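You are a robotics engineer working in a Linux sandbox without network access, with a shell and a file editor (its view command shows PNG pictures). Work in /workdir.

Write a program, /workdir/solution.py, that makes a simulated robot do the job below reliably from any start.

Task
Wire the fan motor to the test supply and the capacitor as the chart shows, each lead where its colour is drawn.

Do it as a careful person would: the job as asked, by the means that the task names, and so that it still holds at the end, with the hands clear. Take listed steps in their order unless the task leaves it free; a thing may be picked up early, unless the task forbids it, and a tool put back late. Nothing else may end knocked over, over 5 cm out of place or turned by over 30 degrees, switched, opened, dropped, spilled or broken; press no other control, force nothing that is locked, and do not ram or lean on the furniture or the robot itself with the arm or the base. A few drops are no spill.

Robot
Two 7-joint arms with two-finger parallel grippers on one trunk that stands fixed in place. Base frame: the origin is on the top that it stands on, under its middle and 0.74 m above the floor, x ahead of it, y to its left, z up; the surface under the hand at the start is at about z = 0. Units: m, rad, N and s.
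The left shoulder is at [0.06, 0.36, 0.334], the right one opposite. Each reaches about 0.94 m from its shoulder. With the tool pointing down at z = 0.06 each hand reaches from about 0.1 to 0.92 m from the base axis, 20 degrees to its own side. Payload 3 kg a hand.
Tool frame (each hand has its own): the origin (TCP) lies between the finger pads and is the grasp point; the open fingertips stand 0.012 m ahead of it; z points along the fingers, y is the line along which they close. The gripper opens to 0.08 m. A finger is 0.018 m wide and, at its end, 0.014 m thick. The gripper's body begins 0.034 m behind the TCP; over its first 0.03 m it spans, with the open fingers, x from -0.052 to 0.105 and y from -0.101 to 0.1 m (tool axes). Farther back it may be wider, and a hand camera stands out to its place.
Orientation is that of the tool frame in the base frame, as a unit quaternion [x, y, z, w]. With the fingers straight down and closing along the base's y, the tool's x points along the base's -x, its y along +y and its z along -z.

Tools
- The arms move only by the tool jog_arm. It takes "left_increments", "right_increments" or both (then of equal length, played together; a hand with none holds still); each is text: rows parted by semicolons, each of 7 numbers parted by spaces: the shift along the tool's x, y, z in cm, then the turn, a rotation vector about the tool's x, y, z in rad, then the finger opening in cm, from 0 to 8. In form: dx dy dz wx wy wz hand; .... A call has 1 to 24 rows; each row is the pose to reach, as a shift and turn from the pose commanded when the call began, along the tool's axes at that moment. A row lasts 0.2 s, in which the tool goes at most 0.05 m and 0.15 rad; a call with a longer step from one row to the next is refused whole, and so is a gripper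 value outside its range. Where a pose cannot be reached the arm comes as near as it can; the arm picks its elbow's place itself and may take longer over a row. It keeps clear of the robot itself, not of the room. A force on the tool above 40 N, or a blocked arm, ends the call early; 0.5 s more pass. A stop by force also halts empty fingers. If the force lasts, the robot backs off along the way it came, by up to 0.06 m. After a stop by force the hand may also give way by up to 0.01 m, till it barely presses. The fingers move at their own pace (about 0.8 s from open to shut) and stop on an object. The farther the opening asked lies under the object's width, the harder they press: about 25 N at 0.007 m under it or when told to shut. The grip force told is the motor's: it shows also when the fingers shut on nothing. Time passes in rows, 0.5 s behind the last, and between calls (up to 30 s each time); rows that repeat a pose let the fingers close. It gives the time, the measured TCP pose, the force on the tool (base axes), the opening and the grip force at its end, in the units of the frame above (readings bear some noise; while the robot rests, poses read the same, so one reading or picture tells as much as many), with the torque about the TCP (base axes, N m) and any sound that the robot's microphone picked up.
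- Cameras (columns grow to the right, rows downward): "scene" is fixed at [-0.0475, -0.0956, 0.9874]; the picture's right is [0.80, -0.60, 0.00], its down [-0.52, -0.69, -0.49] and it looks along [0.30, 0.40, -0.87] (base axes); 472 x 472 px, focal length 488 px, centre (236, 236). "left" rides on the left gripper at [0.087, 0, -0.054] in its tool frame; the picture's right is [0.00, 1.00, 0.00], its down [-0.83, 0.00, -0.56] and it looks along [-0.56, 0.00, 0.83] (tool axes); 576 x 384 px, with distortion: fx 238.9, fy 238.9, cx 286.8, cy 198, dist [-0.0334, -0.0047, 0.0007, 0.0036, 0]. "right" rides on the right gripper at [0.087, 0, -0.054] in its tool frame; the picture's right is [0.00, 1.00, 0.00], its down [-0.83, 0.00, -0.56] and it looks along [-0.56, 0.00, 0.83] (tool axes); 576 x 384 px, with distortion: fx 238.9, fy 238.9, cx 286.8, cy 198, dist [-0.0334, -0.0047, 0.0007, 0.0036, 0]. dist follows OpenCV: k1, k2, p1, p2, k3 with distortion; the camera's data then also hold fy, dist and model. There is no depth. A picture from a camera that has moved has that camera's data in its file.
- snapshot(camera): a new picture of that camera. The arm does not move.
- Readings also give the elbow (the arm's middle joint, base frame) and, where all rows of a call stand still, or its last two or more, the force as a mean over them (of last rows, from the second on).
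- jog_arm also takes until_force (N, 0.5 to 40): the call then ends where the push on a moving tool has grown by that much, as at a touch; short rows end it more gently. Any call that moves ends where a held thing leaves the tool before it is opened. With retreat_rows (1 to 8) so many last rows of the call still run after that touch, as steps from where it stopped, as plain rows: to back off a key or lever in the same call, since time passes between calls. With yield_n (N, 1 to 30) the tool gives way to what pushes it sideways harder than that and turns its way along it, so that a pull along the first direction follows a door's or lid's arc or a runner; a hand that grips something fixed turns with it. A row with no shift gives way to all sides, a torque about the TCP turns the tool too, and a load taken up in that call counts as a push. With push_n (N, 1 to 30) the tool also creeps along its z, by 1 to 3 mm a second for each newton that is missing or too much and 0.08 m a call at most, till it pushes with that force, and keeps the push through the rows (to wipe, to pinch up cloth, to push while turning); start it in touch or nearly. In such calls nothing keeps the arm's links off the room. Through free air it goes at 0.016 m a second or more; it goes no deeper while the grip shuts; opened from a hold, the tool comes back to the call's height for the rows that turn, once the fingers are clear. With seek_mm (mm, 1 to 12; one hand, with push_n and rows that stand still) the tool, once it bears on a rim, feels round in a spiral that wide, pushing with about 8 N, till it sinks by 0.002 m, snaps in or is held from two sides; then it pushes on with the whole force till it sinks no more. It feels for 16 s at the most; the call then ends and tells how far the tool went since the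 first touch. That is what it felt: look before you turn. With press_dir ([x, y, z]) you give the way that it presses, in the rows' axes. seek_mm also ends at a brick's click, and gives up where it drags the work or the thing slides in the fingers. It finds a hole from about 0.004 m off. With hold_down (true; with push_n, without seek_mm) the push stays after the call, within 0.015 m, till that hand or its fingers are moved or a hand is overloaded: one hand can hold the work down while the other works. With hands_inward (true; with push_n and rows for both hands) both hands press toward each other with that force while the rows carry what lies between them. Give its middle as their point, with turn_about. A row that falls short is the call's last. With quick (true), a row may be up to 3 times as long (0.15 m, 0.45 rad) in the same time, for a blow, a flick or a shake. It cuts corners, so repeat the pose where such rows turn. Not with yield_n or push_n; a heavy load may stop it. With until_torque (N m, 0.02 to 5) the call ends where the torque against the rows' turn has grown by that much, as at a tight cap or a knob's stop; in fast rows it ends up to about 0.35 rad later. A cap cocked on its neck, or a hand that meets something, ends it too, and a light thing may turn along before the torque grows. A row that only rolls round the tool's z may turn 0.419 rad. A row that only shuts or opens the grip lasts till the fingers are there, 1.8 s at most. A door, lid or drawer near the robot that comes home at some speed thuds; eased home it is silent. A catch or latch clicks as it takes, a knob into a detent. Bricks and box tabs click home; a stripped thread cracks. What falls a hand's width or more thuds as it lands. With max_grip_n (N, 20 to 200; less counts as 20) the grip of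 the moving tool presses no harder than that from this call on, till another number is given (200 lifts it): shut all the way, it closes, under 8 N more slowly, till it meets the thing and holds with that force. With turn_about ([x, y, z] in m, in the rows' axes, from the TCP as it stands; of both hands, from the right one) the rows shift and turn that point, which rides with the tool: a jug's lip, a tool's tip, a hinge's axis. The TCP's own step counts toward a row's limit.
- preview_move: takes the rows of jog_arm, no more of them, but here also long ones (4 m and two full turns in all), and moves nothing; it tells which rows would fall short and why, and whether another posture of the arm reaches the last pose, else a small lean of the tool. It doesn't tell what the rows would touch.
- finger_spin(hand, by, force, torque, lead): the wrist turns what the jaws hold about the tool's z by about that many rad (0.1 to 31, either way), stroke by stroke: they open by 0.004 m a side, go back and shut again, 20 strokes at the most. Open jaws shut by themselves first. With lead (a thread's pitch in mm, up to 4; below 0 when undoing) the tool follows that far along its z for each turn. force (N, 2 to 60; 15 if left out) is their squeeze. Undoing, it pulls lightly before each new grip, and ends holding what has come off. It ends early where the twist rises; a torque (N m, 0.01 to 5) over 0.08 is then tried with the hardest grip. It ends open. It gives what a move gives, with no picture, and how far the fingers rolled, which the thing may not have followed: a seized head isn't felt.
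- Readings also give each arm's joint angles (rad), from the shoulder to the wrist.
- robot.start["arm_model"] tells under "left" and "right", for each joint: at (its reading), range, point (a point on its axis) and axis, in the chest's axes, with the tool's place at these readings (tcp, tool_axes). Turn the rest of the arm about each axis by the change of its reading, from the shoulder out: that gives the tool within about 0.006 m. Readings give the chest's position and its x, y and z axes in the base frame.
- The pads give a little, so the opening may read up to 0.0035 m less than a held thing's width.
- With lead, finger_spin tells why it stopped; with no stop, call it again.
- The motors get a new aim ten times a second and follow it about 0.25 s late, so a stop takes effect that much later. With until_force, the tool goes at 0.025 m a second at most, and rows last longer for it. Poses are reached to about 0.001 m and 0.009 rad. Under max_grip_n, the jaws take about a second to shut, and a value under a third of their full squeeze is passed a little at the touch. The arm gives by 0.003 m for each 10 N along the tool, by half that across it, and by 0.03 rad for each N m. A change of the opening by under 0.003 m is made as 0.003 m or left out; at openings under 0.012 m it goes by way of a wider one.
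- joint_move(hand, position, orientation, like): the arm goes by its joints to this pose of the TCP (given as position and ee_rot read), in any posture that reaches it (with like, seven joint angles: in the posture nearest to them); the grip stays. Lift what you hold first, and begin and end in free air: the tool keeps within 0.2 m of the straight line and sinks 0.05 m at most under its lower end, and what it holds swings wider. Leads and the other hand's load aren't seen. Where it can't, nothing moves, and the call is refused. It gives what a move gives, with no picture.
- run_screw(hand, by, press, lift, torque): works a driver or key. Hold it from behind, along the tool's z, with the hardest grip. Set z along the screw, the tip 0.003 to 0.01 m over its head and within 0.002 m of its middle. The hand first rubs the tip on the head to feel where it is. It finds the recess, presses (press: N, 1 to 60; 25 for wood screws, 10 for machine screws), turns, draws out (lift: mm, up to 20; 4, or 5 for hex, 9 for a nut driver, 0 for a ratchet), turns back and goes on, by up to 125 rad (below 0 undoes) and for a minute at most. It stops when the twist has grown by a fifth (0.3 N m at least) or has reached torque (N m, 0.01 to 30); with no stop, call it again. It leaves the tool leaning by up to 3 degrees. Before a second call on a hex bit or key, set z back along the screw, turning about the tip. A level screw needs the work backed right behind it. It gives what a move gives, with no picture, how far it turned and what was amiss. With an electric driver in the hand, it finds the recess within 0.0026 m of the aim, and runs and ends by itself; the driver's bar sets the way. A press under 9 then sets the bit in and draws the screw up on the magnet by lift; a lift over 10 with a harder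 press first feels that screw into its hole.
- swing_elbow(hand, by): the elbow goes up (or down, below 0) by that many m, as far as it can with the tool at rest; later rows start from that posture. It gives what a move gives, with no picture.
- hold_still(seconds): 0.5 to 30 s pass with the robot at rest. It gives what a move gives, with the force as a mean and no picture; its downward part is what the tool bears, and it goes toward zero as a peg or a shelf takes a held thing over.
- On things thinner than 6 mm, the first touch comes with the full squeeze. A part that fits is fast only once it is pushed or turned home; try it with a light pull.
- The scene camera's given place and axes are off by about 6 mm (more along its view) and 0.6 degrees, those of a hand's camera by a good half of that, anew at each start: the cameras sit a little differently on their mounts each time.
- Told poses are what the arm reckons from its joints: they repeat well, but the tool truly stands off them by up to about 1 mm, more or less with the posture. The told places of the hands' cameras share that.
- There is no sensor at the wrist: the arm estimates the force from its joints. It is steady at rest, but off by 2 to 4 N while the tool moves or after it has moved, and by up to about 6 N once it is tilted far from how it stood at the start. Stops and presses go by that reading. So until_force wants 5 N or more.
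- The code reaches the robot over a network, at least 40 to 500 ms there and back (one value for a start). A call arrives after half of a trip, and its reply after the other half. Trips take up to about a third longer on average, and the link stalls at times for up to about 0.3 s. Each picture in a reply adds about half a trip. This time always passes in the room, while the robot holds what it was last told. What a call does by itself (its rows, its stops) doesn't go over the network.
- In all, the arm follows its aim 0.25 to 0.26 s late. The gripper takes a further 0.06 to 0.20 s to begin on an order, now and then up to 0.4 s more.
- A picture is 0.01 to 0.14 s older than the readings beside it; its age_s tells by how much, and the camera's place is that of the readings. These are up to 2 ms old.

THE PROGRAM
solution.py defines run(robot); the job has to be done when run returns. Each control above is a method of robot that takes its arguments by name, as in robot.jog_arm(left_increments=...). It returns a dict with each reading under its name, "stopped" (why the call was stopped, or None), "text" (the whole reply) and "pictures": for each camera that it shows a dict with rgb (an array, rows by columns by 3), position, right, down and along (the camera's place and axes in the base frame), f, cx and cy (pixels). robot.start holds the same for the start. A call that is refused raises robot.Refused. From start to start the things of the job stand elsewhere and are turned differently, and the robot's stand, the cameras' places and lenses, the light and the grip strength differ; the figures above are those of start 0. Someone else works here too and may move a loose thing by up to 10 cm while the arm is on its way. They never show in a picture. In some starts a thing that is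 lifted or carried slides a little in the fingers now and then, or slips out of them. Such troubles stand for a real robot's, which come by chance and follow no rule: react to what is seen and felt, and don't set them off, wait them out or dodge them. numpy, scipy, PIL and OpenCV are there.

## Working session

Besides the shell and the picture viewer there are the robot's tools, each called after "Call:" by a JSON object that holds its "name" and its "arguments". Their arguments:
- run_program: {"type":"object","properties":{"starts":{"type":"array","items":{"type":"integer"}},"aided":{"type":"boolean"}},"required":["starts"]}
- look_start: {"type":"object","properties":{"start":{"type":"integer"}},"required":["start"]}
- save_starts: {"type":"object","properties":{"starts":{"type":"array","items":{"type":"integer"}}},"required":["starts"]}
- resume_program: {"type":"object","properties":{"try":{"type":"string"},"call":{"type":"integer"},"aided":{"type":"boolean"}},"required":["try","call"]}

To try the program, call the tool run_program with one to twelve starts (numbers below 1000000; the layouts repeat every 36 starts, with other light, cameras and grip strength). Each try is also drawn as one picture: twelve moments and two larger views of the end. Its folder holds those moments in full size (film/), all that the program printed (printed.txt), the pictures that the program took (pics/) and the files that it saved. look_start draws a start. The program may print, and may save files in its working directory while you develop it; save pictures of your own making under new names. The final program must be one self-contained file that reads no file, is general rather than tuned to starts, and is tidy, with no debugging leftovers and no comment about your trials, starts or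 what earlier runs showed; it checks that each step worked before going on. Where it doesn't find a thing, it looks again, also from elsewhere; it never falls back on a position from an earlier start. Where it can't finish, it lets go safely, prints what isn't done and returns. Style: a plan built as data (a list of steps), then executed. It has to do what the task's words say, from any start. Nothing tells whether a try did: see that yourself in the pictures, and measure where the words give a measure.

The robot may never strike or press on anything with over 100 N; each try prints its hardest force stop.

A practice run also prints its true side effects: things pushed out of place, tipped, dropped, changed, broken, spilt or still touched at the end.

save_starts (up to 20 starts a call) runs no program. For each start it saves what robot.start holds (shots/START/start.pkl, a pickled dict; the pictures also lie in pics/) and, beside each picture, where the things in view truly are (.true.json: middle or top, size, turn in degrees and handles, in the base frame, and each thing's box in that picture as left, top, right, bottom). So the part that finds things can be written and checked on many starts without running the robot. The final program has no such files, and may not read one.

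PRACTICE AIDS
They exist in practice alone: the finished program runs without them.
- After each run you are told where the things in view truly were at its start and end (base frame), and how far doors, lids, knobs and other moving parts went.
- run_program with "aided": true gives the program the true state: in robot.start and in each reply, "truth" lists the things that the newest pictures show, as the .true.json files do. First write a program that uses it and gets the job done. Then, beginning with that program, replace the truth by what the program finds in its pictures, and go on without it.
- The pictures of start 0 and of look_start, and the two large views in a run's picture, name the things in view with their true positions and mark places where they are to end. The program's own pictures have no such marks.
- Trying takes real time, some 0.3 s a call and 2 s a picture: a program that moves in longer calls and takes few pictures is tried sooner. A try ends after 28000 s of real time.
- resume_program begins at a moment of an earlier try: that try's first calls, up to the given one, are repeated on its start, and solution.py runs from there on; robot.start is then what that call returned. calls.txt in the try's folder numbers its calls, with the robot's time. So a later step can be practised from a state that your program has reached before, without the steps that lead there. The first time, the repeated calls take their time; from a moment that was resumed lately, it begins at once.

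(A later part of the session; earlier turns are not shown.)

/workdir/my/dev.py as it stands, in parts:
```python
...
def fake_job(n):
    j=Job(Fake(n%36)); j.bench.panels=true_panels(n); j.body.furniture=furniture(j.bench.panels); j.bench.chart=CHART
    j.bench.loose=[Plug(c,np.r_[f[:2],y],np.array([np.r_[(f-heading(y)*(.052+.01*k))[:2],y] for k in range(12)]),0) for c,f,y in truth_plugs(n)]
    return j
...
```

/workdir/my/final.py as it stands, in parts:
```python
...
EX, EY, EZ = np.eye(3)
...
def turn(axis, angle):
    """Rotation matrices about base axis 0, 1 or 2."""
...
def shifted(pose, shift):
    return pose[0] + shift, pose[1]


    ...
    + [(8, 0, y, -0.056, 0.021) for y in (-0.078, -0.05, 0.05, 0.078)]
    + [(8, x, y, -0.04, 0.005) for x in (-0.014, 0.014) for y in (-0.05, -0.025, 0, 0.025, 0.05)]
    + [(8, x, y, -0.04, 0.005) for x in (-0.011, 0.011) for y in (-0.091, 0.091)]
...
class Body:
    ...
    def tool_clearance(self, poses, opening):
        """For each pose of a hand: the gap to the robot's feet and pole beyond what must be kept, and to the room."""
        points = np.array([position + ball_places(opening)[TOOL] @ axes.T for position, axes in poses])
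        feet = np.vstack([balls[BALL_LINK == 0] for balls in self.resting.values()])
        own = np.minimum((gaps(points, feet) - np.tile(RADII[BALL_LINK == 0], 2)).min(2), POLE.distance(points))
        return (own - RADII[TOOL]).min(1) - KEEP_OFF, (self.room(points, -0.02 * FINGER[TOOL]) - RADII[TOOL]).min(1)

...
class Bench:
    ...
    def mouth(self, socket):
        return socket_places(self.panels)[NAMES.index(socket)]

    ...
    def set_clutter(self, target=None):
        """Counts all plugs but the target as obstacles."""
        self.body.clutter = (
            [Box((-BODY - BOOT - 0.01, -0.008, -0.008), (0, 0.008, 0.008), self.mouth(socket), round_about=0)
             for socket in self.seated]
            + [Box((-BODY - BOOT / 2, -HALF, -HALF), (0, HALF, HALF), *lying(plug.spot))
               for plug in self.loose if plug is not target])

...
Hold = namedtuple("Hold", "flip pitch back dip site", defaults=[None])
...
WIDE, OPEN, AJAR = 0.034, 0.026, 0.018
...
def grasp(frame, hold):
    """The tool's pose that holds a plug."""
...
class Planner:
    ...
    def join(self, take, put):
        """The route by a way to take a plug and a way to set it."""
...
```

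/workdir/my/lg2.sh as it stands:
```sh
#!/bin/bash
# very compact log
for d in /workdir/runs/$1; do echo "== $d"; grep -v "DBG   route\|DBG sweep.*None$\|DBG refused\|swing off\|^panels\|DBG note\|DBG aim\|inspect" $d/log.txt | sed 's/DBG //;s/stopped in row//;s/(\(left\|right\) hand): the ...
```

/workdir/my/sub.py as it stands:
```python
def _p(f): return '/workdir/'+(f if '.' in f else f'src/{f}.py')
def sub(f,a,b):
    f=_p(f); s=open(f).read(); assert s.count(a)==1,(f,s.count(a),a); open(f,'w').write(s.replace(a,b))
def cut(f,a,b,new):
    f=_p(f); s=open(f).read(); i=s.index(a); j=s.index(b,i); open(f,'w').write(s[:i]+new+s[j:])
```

```bash
cd /workdir; for r in 110 83 133; do bash my/lg2.sh "055_start$r" 130 | grep "GO blue.* S \|KNOCK" | cut -c1-1300; echo; done; for r in 63 65; do bash my/lg2.sh "055_start$r" 130 | grep "GO yel\|KNOCK" | cut -c1-600; done
```

```text
GO yellow(0.146,0.065,87) r1/0/20/24 skew S cost 16.1 t 156 snap 10 |p12 [-6.4 -0.7 -0.1] [-3 -1 2] sunk12.0  |KNOCK 7 passed its limit at 42 N (the reading [0.3065, 0.7848, 0.4601] [0.2335, 0.4165, 0.0499] |p28 [-1.6 -0.4 -0. ] SNAP[-2 -2 2] |p15 [-1.6 -0.5 0.1] SNAP[-16 -5 2]  |pE [-1.6 -0.6 0.1] SNAP[-11 0 2] 
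GO blue(0.476,0.072,83) r1/0/40/16 S cost 9.0 t 382 snap 14 |p12 [-10.9 -1. 1.2] [-2 -1 0] sunk6.0  |p28 [-10.7 -1. 1.2] [-28 -10 3]  |p14 [-10.5 -0.6 1.1] [-15 -8 4]  |p14 [-8.1 0.7 -0.2] [-15 -9 5]  |p14 [-5. 1.4 -1.3] [-13 -9 6]  |p28 [-1.7 2.6 -2.1] [-20 -4 1]  |pS8 [-1.7 2.3 -2.1] [ 0 -3 -1] |KNOCK 16 passed its limit at 54 N (the readin [0.3075, 0.7835, 0.4598] [0.242, 0.3767, 0.0456] |p30 [-1.3 2.2 -2.4] SNAP[-6 2 3] |p15 [-1.2 2.3 -2.4] SNAP[-10 -10 0]  |pE [-1.2 2.3 -2.4] SNAP[-3 0 1]
GO blue(0.128,0.049,-92) r1/11/20/20 S cost 4.6 t 558 snap 16 |p12 [-2.9 -0.8 -0.1] [-2 -1 1] sunk3.6  |p28 [-0.1 -0.8 0.3] SNAP[-28 -2 -1]  |p15 [-0.2 -0.7 0. ] SNAP[-16 -1 0]  |pE [-0.2 -0.6 -0.1] SNAP[-12 -3 3] 

GO yellow(0.098,0.144,106) r1/0/20/24 S cost 14.4 t 82 snap 9 |p12 [-6.1 -0.5 -0.2] [-2 1 0] sunk11.1  |KNOCK 6 passed its limit at 49 N (the reading [0.3065, 0.7852, 0.4599] [0.2361, 0.4166, 0.0493] |p28 [-0.4 -0.3 -0. ] SNAP[-2 2 0] |p15 [-0.3 -0.3 0.1] SNAP[-16 -1 1]  |pE [-0.4 -0.2 0.1] SNAP[-10 -1 1] 
GO blue(0.346,0.049,78) r1/0/40/16 S cost 8.9 t 318 snap 13 |p12 [-4.9 0.5 0.7] [-3 -1 -1] sunk7.3  |p28 [-1.9 0.7 0.5] [-31 -6 -2]  |p28 [-1.8 0.8 0.4] [-27 -6 -7]  |pS8 [-2. 0.9 0.6] [-1 -2 0] |p30 [-1.9 0.9 0.4] [-26 -6 -5]  |p28 [-1.9 0.9 0.4] [-26 -9 1]  |p28 [-2. 0.9 0.3] [-28 -5 -4]  |pS14 [-2. 1. 0.3] [-3 2 1] |p30 [-2. 0.9 0.2] SNAP[-30 0 -3]  |p15 [-2.3 0.7 0.2] SNAP[-24 2 4]  |pE [-2.3 0.7 0.2] SNAP[-1 -2 0]
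GO blue(0.132,0.051,-90) r1/20/20/20 S cost 4.9 t 462 snap 15 |p12 [-6.5 -0.3 0.9] [-2 1 0] sunk7.7  |p28 [-5. -0.8 1.4] [-28 -3 -1]  |p28 [-1.2 -0.9 1.1] SNAP[-27 -3 -2]  |p15 [-1.2 -0.8 0.9] SNAP[-15 0 -1]  |pE [-1.3 -0.7 0.9] SNAP[-13 0 -1] 

GO blue(0.391,0.049,75) r1/0/40/16 S cost 9.0 t 274 snap 12 |p12 [-4.1 -1.6 -0. ] [-4 2 -2] sunk10.9  |p28 [-2.2 -1.4 -0.2] [-29 -6 -3]  |p28 [-1.9 -1.2 -0.4] [-28 -5 -4]  |pS8 [-2. -1.1 -0.2] [-7 0 1] |p30 [-2. -1.1 -0.6] [-35 -6 -4]  |p28 [-2.1 -1. -0.6] [-24 -4 1]  |p14 [-2.8 -1. -0.6] [-14 1 4]  |p14 [-3. -0.5 -1. ] [-8 -4 2]  |p14 [-2.9 -0.5 -1.3] [-11 -8 -1]  |p14 [-3. -0.8 -1.3] [-14 -4 -2]  |p14 [-3.2 -1.2 -0.8] [-20 8 -3]  |p14 [-3.1 -2. -0.1] [-18 0 -3]  |p14 [-2.9 -2.4 0.7] [-11 16 -10]  |p14 [-2.7 -1.9 0.6] [-10 -3 0]  |p28 [-2.1 -1.7 0.2] [-30 -5 -2]  |pS14 [-1.7 -1.7 -0.1] [-8 2 1] |p30 [-1. -0.9 -0.7] [-31 1 -9]  |pR [-6.2 -1.7 -0.3] [-1 1 0] 
GO blue(0.394,0.054,90) l1/0/-10/24 S cost 13.2 t 492 snap 16 |p12 [-13.9 1.2 3.5] [-3 1 1] sunk4.4  |p28 [-13.8 1.1 3.7] [-29 8 1]  |p14 [-13.8 0.9 3.3] [-17 4 8]  |p14 [-13.7 0.7 2.3] [-12 2 10]  |p14 [-12.9 0. -0.2] [-13 2 8]  |p14 [-9.7 -0.4 -3. ] [-16 2 5]  |p14 [-9.7 -0.4 -3. ] [-17 3 -2]  |p14 [-9.7 -0.4 -3. ] [-17 3 -8]  |p14 [-9.7 -0.4 -3. ] [-14 -2 -15]  |p14 [-9.6 -0.4 -3. ] [-14 -2 -21]  |p14 [-9.6 -0.4 -3. ] [-14 -2 -21]  |p28 [-5.3 0.1 -0.3] [-28 5 -13]  |pS8 [-1.1 0.5 1.2] [-4 1 -4] |pR [-6.8 1.2 4. ] [0 1 1]  |p30 [-0.1 0.5 3.1] SNAP[-30 8 4]  |p15 [-0.1 0.6 3. ] SNAP[-16 4 4]  |pE [-0.1 0.6 2.9] SNAP[-8 1 4] 
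GO blue(0.165,0.053,-86) r1/11/20/20 S cost 4.1 t 647 snap 18 |p12 [-5.2 -0.4 0.8] [-3 0 1] sunk7.4  |p28 [-4.1 -0.6 1.4] [-28 -3 -1]  |p28 [-4.1 -0.6 1.4] [-28 -3 -2]  |pS8 [ 1.5 -0.6 0.8] SNAP[-28 -3 -1]  |p15 [ 1.4 -0.5 0.7] SNAP[-14 0 0]  |pE [ 1.4 -0.5 0.6] SNAP[-11 1 0] 

GO yellow(0.107,0.211,54) r0/20 skew -> (0.430,0.165,60) cost 8.7 t 77 snap 7
GO yellow(0.425,0.165,77) l1/20/-15/16 S cost 19.9 t 245 snap 13 |p12 [-3.7 -0.1 -0.2] [-2 1 1] sunk13.3  |p28 [0.9 0.5 0.6] SNAP[-30 -2 0]  |p15 [0.9 0.4 0.5] SNAP[-16 1 4]  |pE [0.8 0.4 0.4] SNAP[-7 -1 4]  |no hand can get at FEED |no hand can get at START
GO red(0.441,0.835,-65) l1/20/-10/16 S cost 4.0 t 638 snap 23 |p12 [-13. 1. 2.3] [-2 0 2] sunk4.7  |p28 [-12.9 1.1 2.4] [-29 0 1]  |p14 [-12.9 1. 2.2] [-15 0 9]  |p14 [-12.8 0.7 1.2] [-14 2 12]  |p14 [-10. 0.1 -1.6] [-13 2 9]  |p14 [-10. 0.1 -1.6] [-16 0 1]  |p14 [-10. 0.1 -1.6] [-16 1 -6]  |p14 [-10. 0.1 -1.6] [-14 0 -14]  |p14 [-10. 0.1 -1.6] [-14 0 -22]  |p14 [-10. 0.1 -1.6] [-14 0 -14]  |p28 [-9.9 0.1 -1.6] [-27 0 -14]  |KNOCK 7 passed its limit at 41 N (the readings [0.1809, 0.5615, 0.0504] [0.494, -0.3603, 0.5958] |pS8 [-10.1 0.2 -1.5] [-2 0 2] |p30 [-9.8 0.2 -1.5] [-31 3 1]  |p28 [-9.8 
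GO yellow(0.045,0.244,84) r0/20 skew -> (0.430,0.164,60) cost 11.2 t 100 snap 8
GO yellow(0.422,0.175,103) l1/20/-15/16 S cost 21.5 t 239 snap 12 |p12 [-9.8 1. 1.3] [ 0 1 -1] sunk6.1  |p28 [-9.7 1. 1.3] [-23 -2 -3]  |p14 [-9.5 1. 1.1] [-11 1 5]  |p14 [-7.7 0.3 0.1] [-15 1 7]  |p14 [-3.4 0.2 -1.2] [-10 1 8]  |p28 [ 0.8 0.1 -1.4] SNAP[-30 0 7]  |p15 [ 0.8 0.1 -1.4] SNAP[-15 1 8]  |pE [ 0.8 0.1 -1.5] SNAP[-5 2 8]  |no hand can get at FEED |no hand can get at START
GO black(0.066,0.746,-83) l1/11/-15/16 S cost 3.5 t 410 snap 15 |p12 [-4.3 0.5 1.1] [0 0 2] sunk6.8  |p28 [-3.4 0.3 1.4] [-30 1 0]  |p28 [-3.4 0.3 1.4] [-30 1 0]  |KNOCK 14 passed its limit at 42 N (the reading [0.1891, 0.6024, 0.0524] [0.4938, -0.3602, 0.5967] |pS8 [-3.1 0.3 1.4] [1 0 2] |p30 [-3. 0.3 1.4] [-30 1 0]  |p28 [-2.9 0.3 1.4] [-30 1 0]  |p14 [-2.9 0.3 1.3] [-15 -1 8]  |p14 [-3. 0.3 1.1] [-13 0 14]  |p14 [-3. 0.2 0.9] [-16 1 17]  |p14 [-2.9 0.2 0.9] [-13 0 14]  |p14 [-2.6 0.5 1.1] [-15 -1 8]  |p14 [-2.5 0.5 1.1] [-13 -1 1]  |p14 [-2.5 0.4 1.2] [-13 1 -6]  |p14 [-2.5 0.4 1.2] [-15 0 
```

```bash
cd /workdir && cat my/ends.py; python my/ends.py "055_start6[35]" "055_start7[23]" "055_start133" "055_start85"
```

```text
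import cv2,glob,sys,numpy as np
ims=[]
for d in sum((sorted(glob.glob('/workdir/runs/'+a)) for a in sys.argv[1:]),[]):
    im=cv2.imread(d+'/film.png')[760:940,190:400]; im=cv2.resize(im,None,fx=1.9,fy=1.9,interpolation=cv2.INTER_CUBIC); cv2.putText(im,d.split('/')[-1],(4,330),0,.6,(0,255,0),2); ims.append(im)
while len(ims)%4: ims.append(0*ims[0])
cv2.imwrite('/workdir/my/z.png',np.vstack([np.hstack(ims[i:i+4]) for i in range(0,len(ims),4)]))
```

View /workdir/my/z.png

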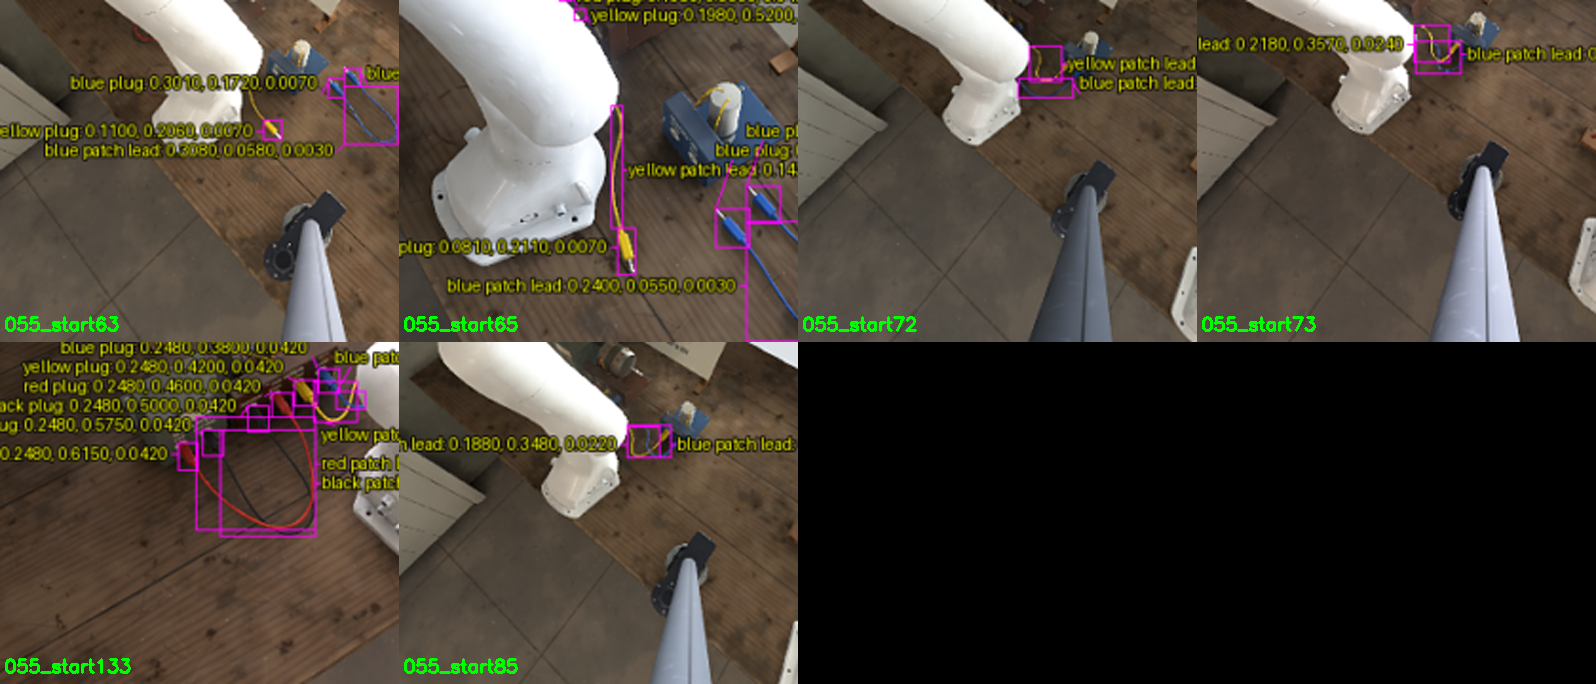

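```bash
cd /workdir && export OMP_NUM_THREADS=1 && cat > /tmp/ed.py <<'EOF'
exec(open('/workdir/my/sub.py').read())
sub('core','for x in (-0.014, 0.014) for y in (-0.05, -0.025, 0, 0.025, 0.05)]','for x in (-0.014, 0.014) for y in np.linspace(-0.05, 0.05, 13)]')
EOF
python /tmp/ed.py; cat > my/t73.py <<'EOF'
exec(open('/workdir/my/t30.py').read().split("def one")[0]); P=builtins.print
# corridor for the TCP: range of plug-front positions (relative to the mouth) with own>0 and room>0, for back=0
def corridor(j,s,flip,pitch,roll):
    seat=j.bench.mouth(s),turn(0,np.radians(roll)); g=grasp(seat,Hold(flip,np.radians(pitch),0,.004))
    d=np.arange(0,.08,.0005); own,room=j.body.tool_clearance([shifted(g,-x*EX) for x in d],AJAR)
    ok=(own>0)&(room>0)
    return f'{d[ok].min()*1e3:4.1f}-{d[ok].max()*1e3:4.1f}' if ok.any() else '    -    '
for n,s,seated,sg in [(2,'START',('LINK','FEED'),1),(2,'START',('LINK','FEED'),-1),(10,'FEED',('LINK',),1),(32,'START',(),-1),(32,'LINK',('START',),-1),(10,'START',('LINK',),-1)]:
    j=fake_job(n); b=j.bench; b.loose=[]; b.seated=set(seated); b.set_clutter(); P(n,s,seated)
    for flip,pitch in ((1,0),(1,3),(1,6),(1,11),(0,0),(0,10)):
        P(f' {flip}/{pitch:2d}',' '.join(f'{sg*r}:'+corridor(j,s,flip,pitch,sg*r) for r in (10,15,20,25,30,35,40,46)))
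EOF
python my/t73.py
```

```text
2 START ('LINK', 'FEED')
 1/ 0 10:19.0-47.0 15:19.0-47.5 20:19.0-47.5 25:19.0-47.5 30:19.0-47.5 35:19.0-47.5 40:19.0-47.0 46:19.0-47.5
 1/ 3 10:16.5-42.5 15:16.5-43.0 20:16.5-43.5 25:16.5-43.0 30:16.5-42.5 35:16.5-43.0 40:16.5-44.0 46:16.0-44.5
 1/ 6 10:13.5-38.5 15:13.5-38.5 20:14.0-39.0 25:14.0-38.5 30:14.0-38.0 35:13.5-38.5 40:14.0-39.5 46:13.0-41.5
 1/11 10: 8.0-31.0 15: 8.0-31.5 20: 9.5-32.0 25: 9.0-31.5 30: 9.5-31.0 35: 8.5-31.5 40: 9.0-32.5 46: 8.0-33.5
 0/ 0 10:    -     15:    -     20:    -     25:    -     30:    -     35:    -     40:    -     46:    -    
 0/10 10:    -     15:    -     20:    -     25:    -     30:    -     35:    -     40:    -     46:    -    
2 START ('LINK', 'FEED')
 1/ 0 -10:20.5-49.5 -15:21.0-51.0 -20:    -     -25:    -     -30:    -     -35:    -     -40:    -     -46:    -    
 1/ 3 -10:17.0-46.5 -15:18.0-48.0 -20:    -     -25:    -     -30:    -     -35:    -     -40:    -     -46:    -    
 1/ 6 -10:14.0-42.0 -15:39.0-44.5 -20:    -     -25:    -     -30:    -     -35:    -     -40:    -     -46:    -    
 1/11 -10: 9.5-34.5 -15:18.0-36.5 -20:36.5-39.5 -25:    -     -30:    -     -35:    -     -40:    -     -46:    -    
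 0/ 0 -10:    -     -15:    -     -20:    -     -25:    -     -30:    -     -35:    -     -40:    -     -46:    -    
 0/10 -10:    -     -15:    -     -20:    -     -25:    -     -30:    -     -35:    -     -40:    -     -46:    -    
10 FEED ('LINK',)
 1/ 0 10:    -     15:    -     20:    -     25:    -     30:    -     35:    -     40:    -     46:    -    
 1/ 3 10:    -     15:    -     20:    -     25:    -     30:    -     35:    -     40:    -     46:    -    
 1/ 6 10:    -     15:    -     20:    -     25:    -     30:    -     35:    -     40:    -     46:17.5-21.0
 1/11 10:    -     15:    -     20:    -     25:    -     30:    -     35:    -     40:    -     46:10.0-26.0
 0/ 0 10:    -     15:    -     20:    -     25:    -     30:    -     35:    -     40:    -     46:    -    
 0/10 10:    -     15:    -     20:    -     25:    -     30:    -     35:    -     40:    -     46:    -    
32 START ()
 1/ 0 -10:20.5-24.5 -15:21.0-26.5 -20:    -     -25:    -     -30:    -     -35:    -     -40:    -     -46:    -    
 1/ 3 -10:17.0-20.0 -15:18.0-21.5 -20:    -     -25:    -     -30:    -     -35:    -     -40:    -     -46:    -    
 1/ 6 -10:14.0-15.0 -15:    -     -20:    -     -25:    -     -30:    -     -35:    -     -40:    -     -46:    -    
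 1/11 -10:    -     -15:    -     -20:    -     -25:    -     -30:    -     -35:    -     -40:    -     -46:    -    
 0/ 0 -10:    -     -15:    -     -20:    -     -25:    -     -30:    -     -35:    -     -40:    -     -46:    -    
 0/10 -10:    -     -15:    -     -20:    -     -25:    -     -30:    -     -35:    -     -40:    -     -46:    -    
32 LINK ('START',)
 1/ 0 -10:    -     -15:    -     -20:    -     -25:    -     -30:    -     -35:    -     -40:    -     -46:    -    
 1/ 3 -10:    -     -15:    -     -20:    -     -25:    -     -30:    -     -35:    -     -40:    -     -46:    -    
 1/ 6 -10:    -     -15:    -     -20:    -     -25:    -     -30:    -     -35:54.0-57.0 -40:56.5-65.5 -46:    -    
 1/11 -10:    -     -15:    -     -20:    -     -25:    -     -30:41.0-44.0 -35:42.5-52.5 -40:45.0-60.5 -46:48.5-75.0
 0/ 0 -10:20.5-36.5 -15:21.0-40.5 -20:    -     -25:    -     -30:52.0-55.0 -35:52.0-62.0 -40:52.0-70.5 -46:52.0-79.5
 0/10 -10:10.5-21.5 -15:10.5-28.0 -20:10.5-32.5 -25:10.5-38.0 -30:25.5-45.5 -35:41.5-53.0 -40:41.5-61.5 -46:41.5-76.0
10 START ('LINK',)
 1/ 0 -10:20.5-41.5 -15:21.0-46.5 -20:    -     -25:    -     -30:    -     -35:    -     -40:    -     -46:    -    
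 1/ 3 -10:17.0-38.0 -15:18.0-43.0 -20:    -     -25:    -     -30:59.5-61.5 -35:60.5-71.0 -40:    -     -46:    -    
 1/ 6 -10:14.0-34.0 -15:39.0-39.0 -20:    -     -25:    -     -30:58.5-59.0 -35:59.0-68.5 -40:59.5-79.5 -46:    -    
 1/11 -10: 9.5-25.5 -15:18.0-33.0 -20:36.5-38.5 -25:    -     -30:    -     -35:57.5-63.5 -40:58.0-75.0 -46:58.0-79.5
 0/ 0 -10:20.5-41.5 -15:21.0-46.5 -20:    -     -25:    -     -30:60.5-64.0 -35:61.5-73.5 -40:63.0-79.5 -46:63.0-79.5
 0/10 -10:10.5-27.5 -15:10.5-34.0 -20:10.5-39.5 -25:    -     -30:    -     -35:57.5-64.5 -40:58.0-76.0 -46:58.5-79.5
```

```bash
cd /workdir && ls && wc -l src/*.py && grep -n "PLUG_HOLDS" -r src | head
```

```text
bak
my
pics
runs
shots
solution.py
src
start0
  261 src/bench.py
  236 src/core.py
  156 src/leads.py
  340 src/motion.py
  117 src/panels.py
  293 src/plan.py
  331 src/task.py
  107 src/vision.py
 1841 total
src/plan.py:15:PLUG_HOLDS = [Hold(flip, np.radians(pitch), back, 0.004)
src/plan.py:103:        options, paths = list(product(PLUG_HOLDS, ROLLS, (0.004, 0.0075, 0.011))), []
```

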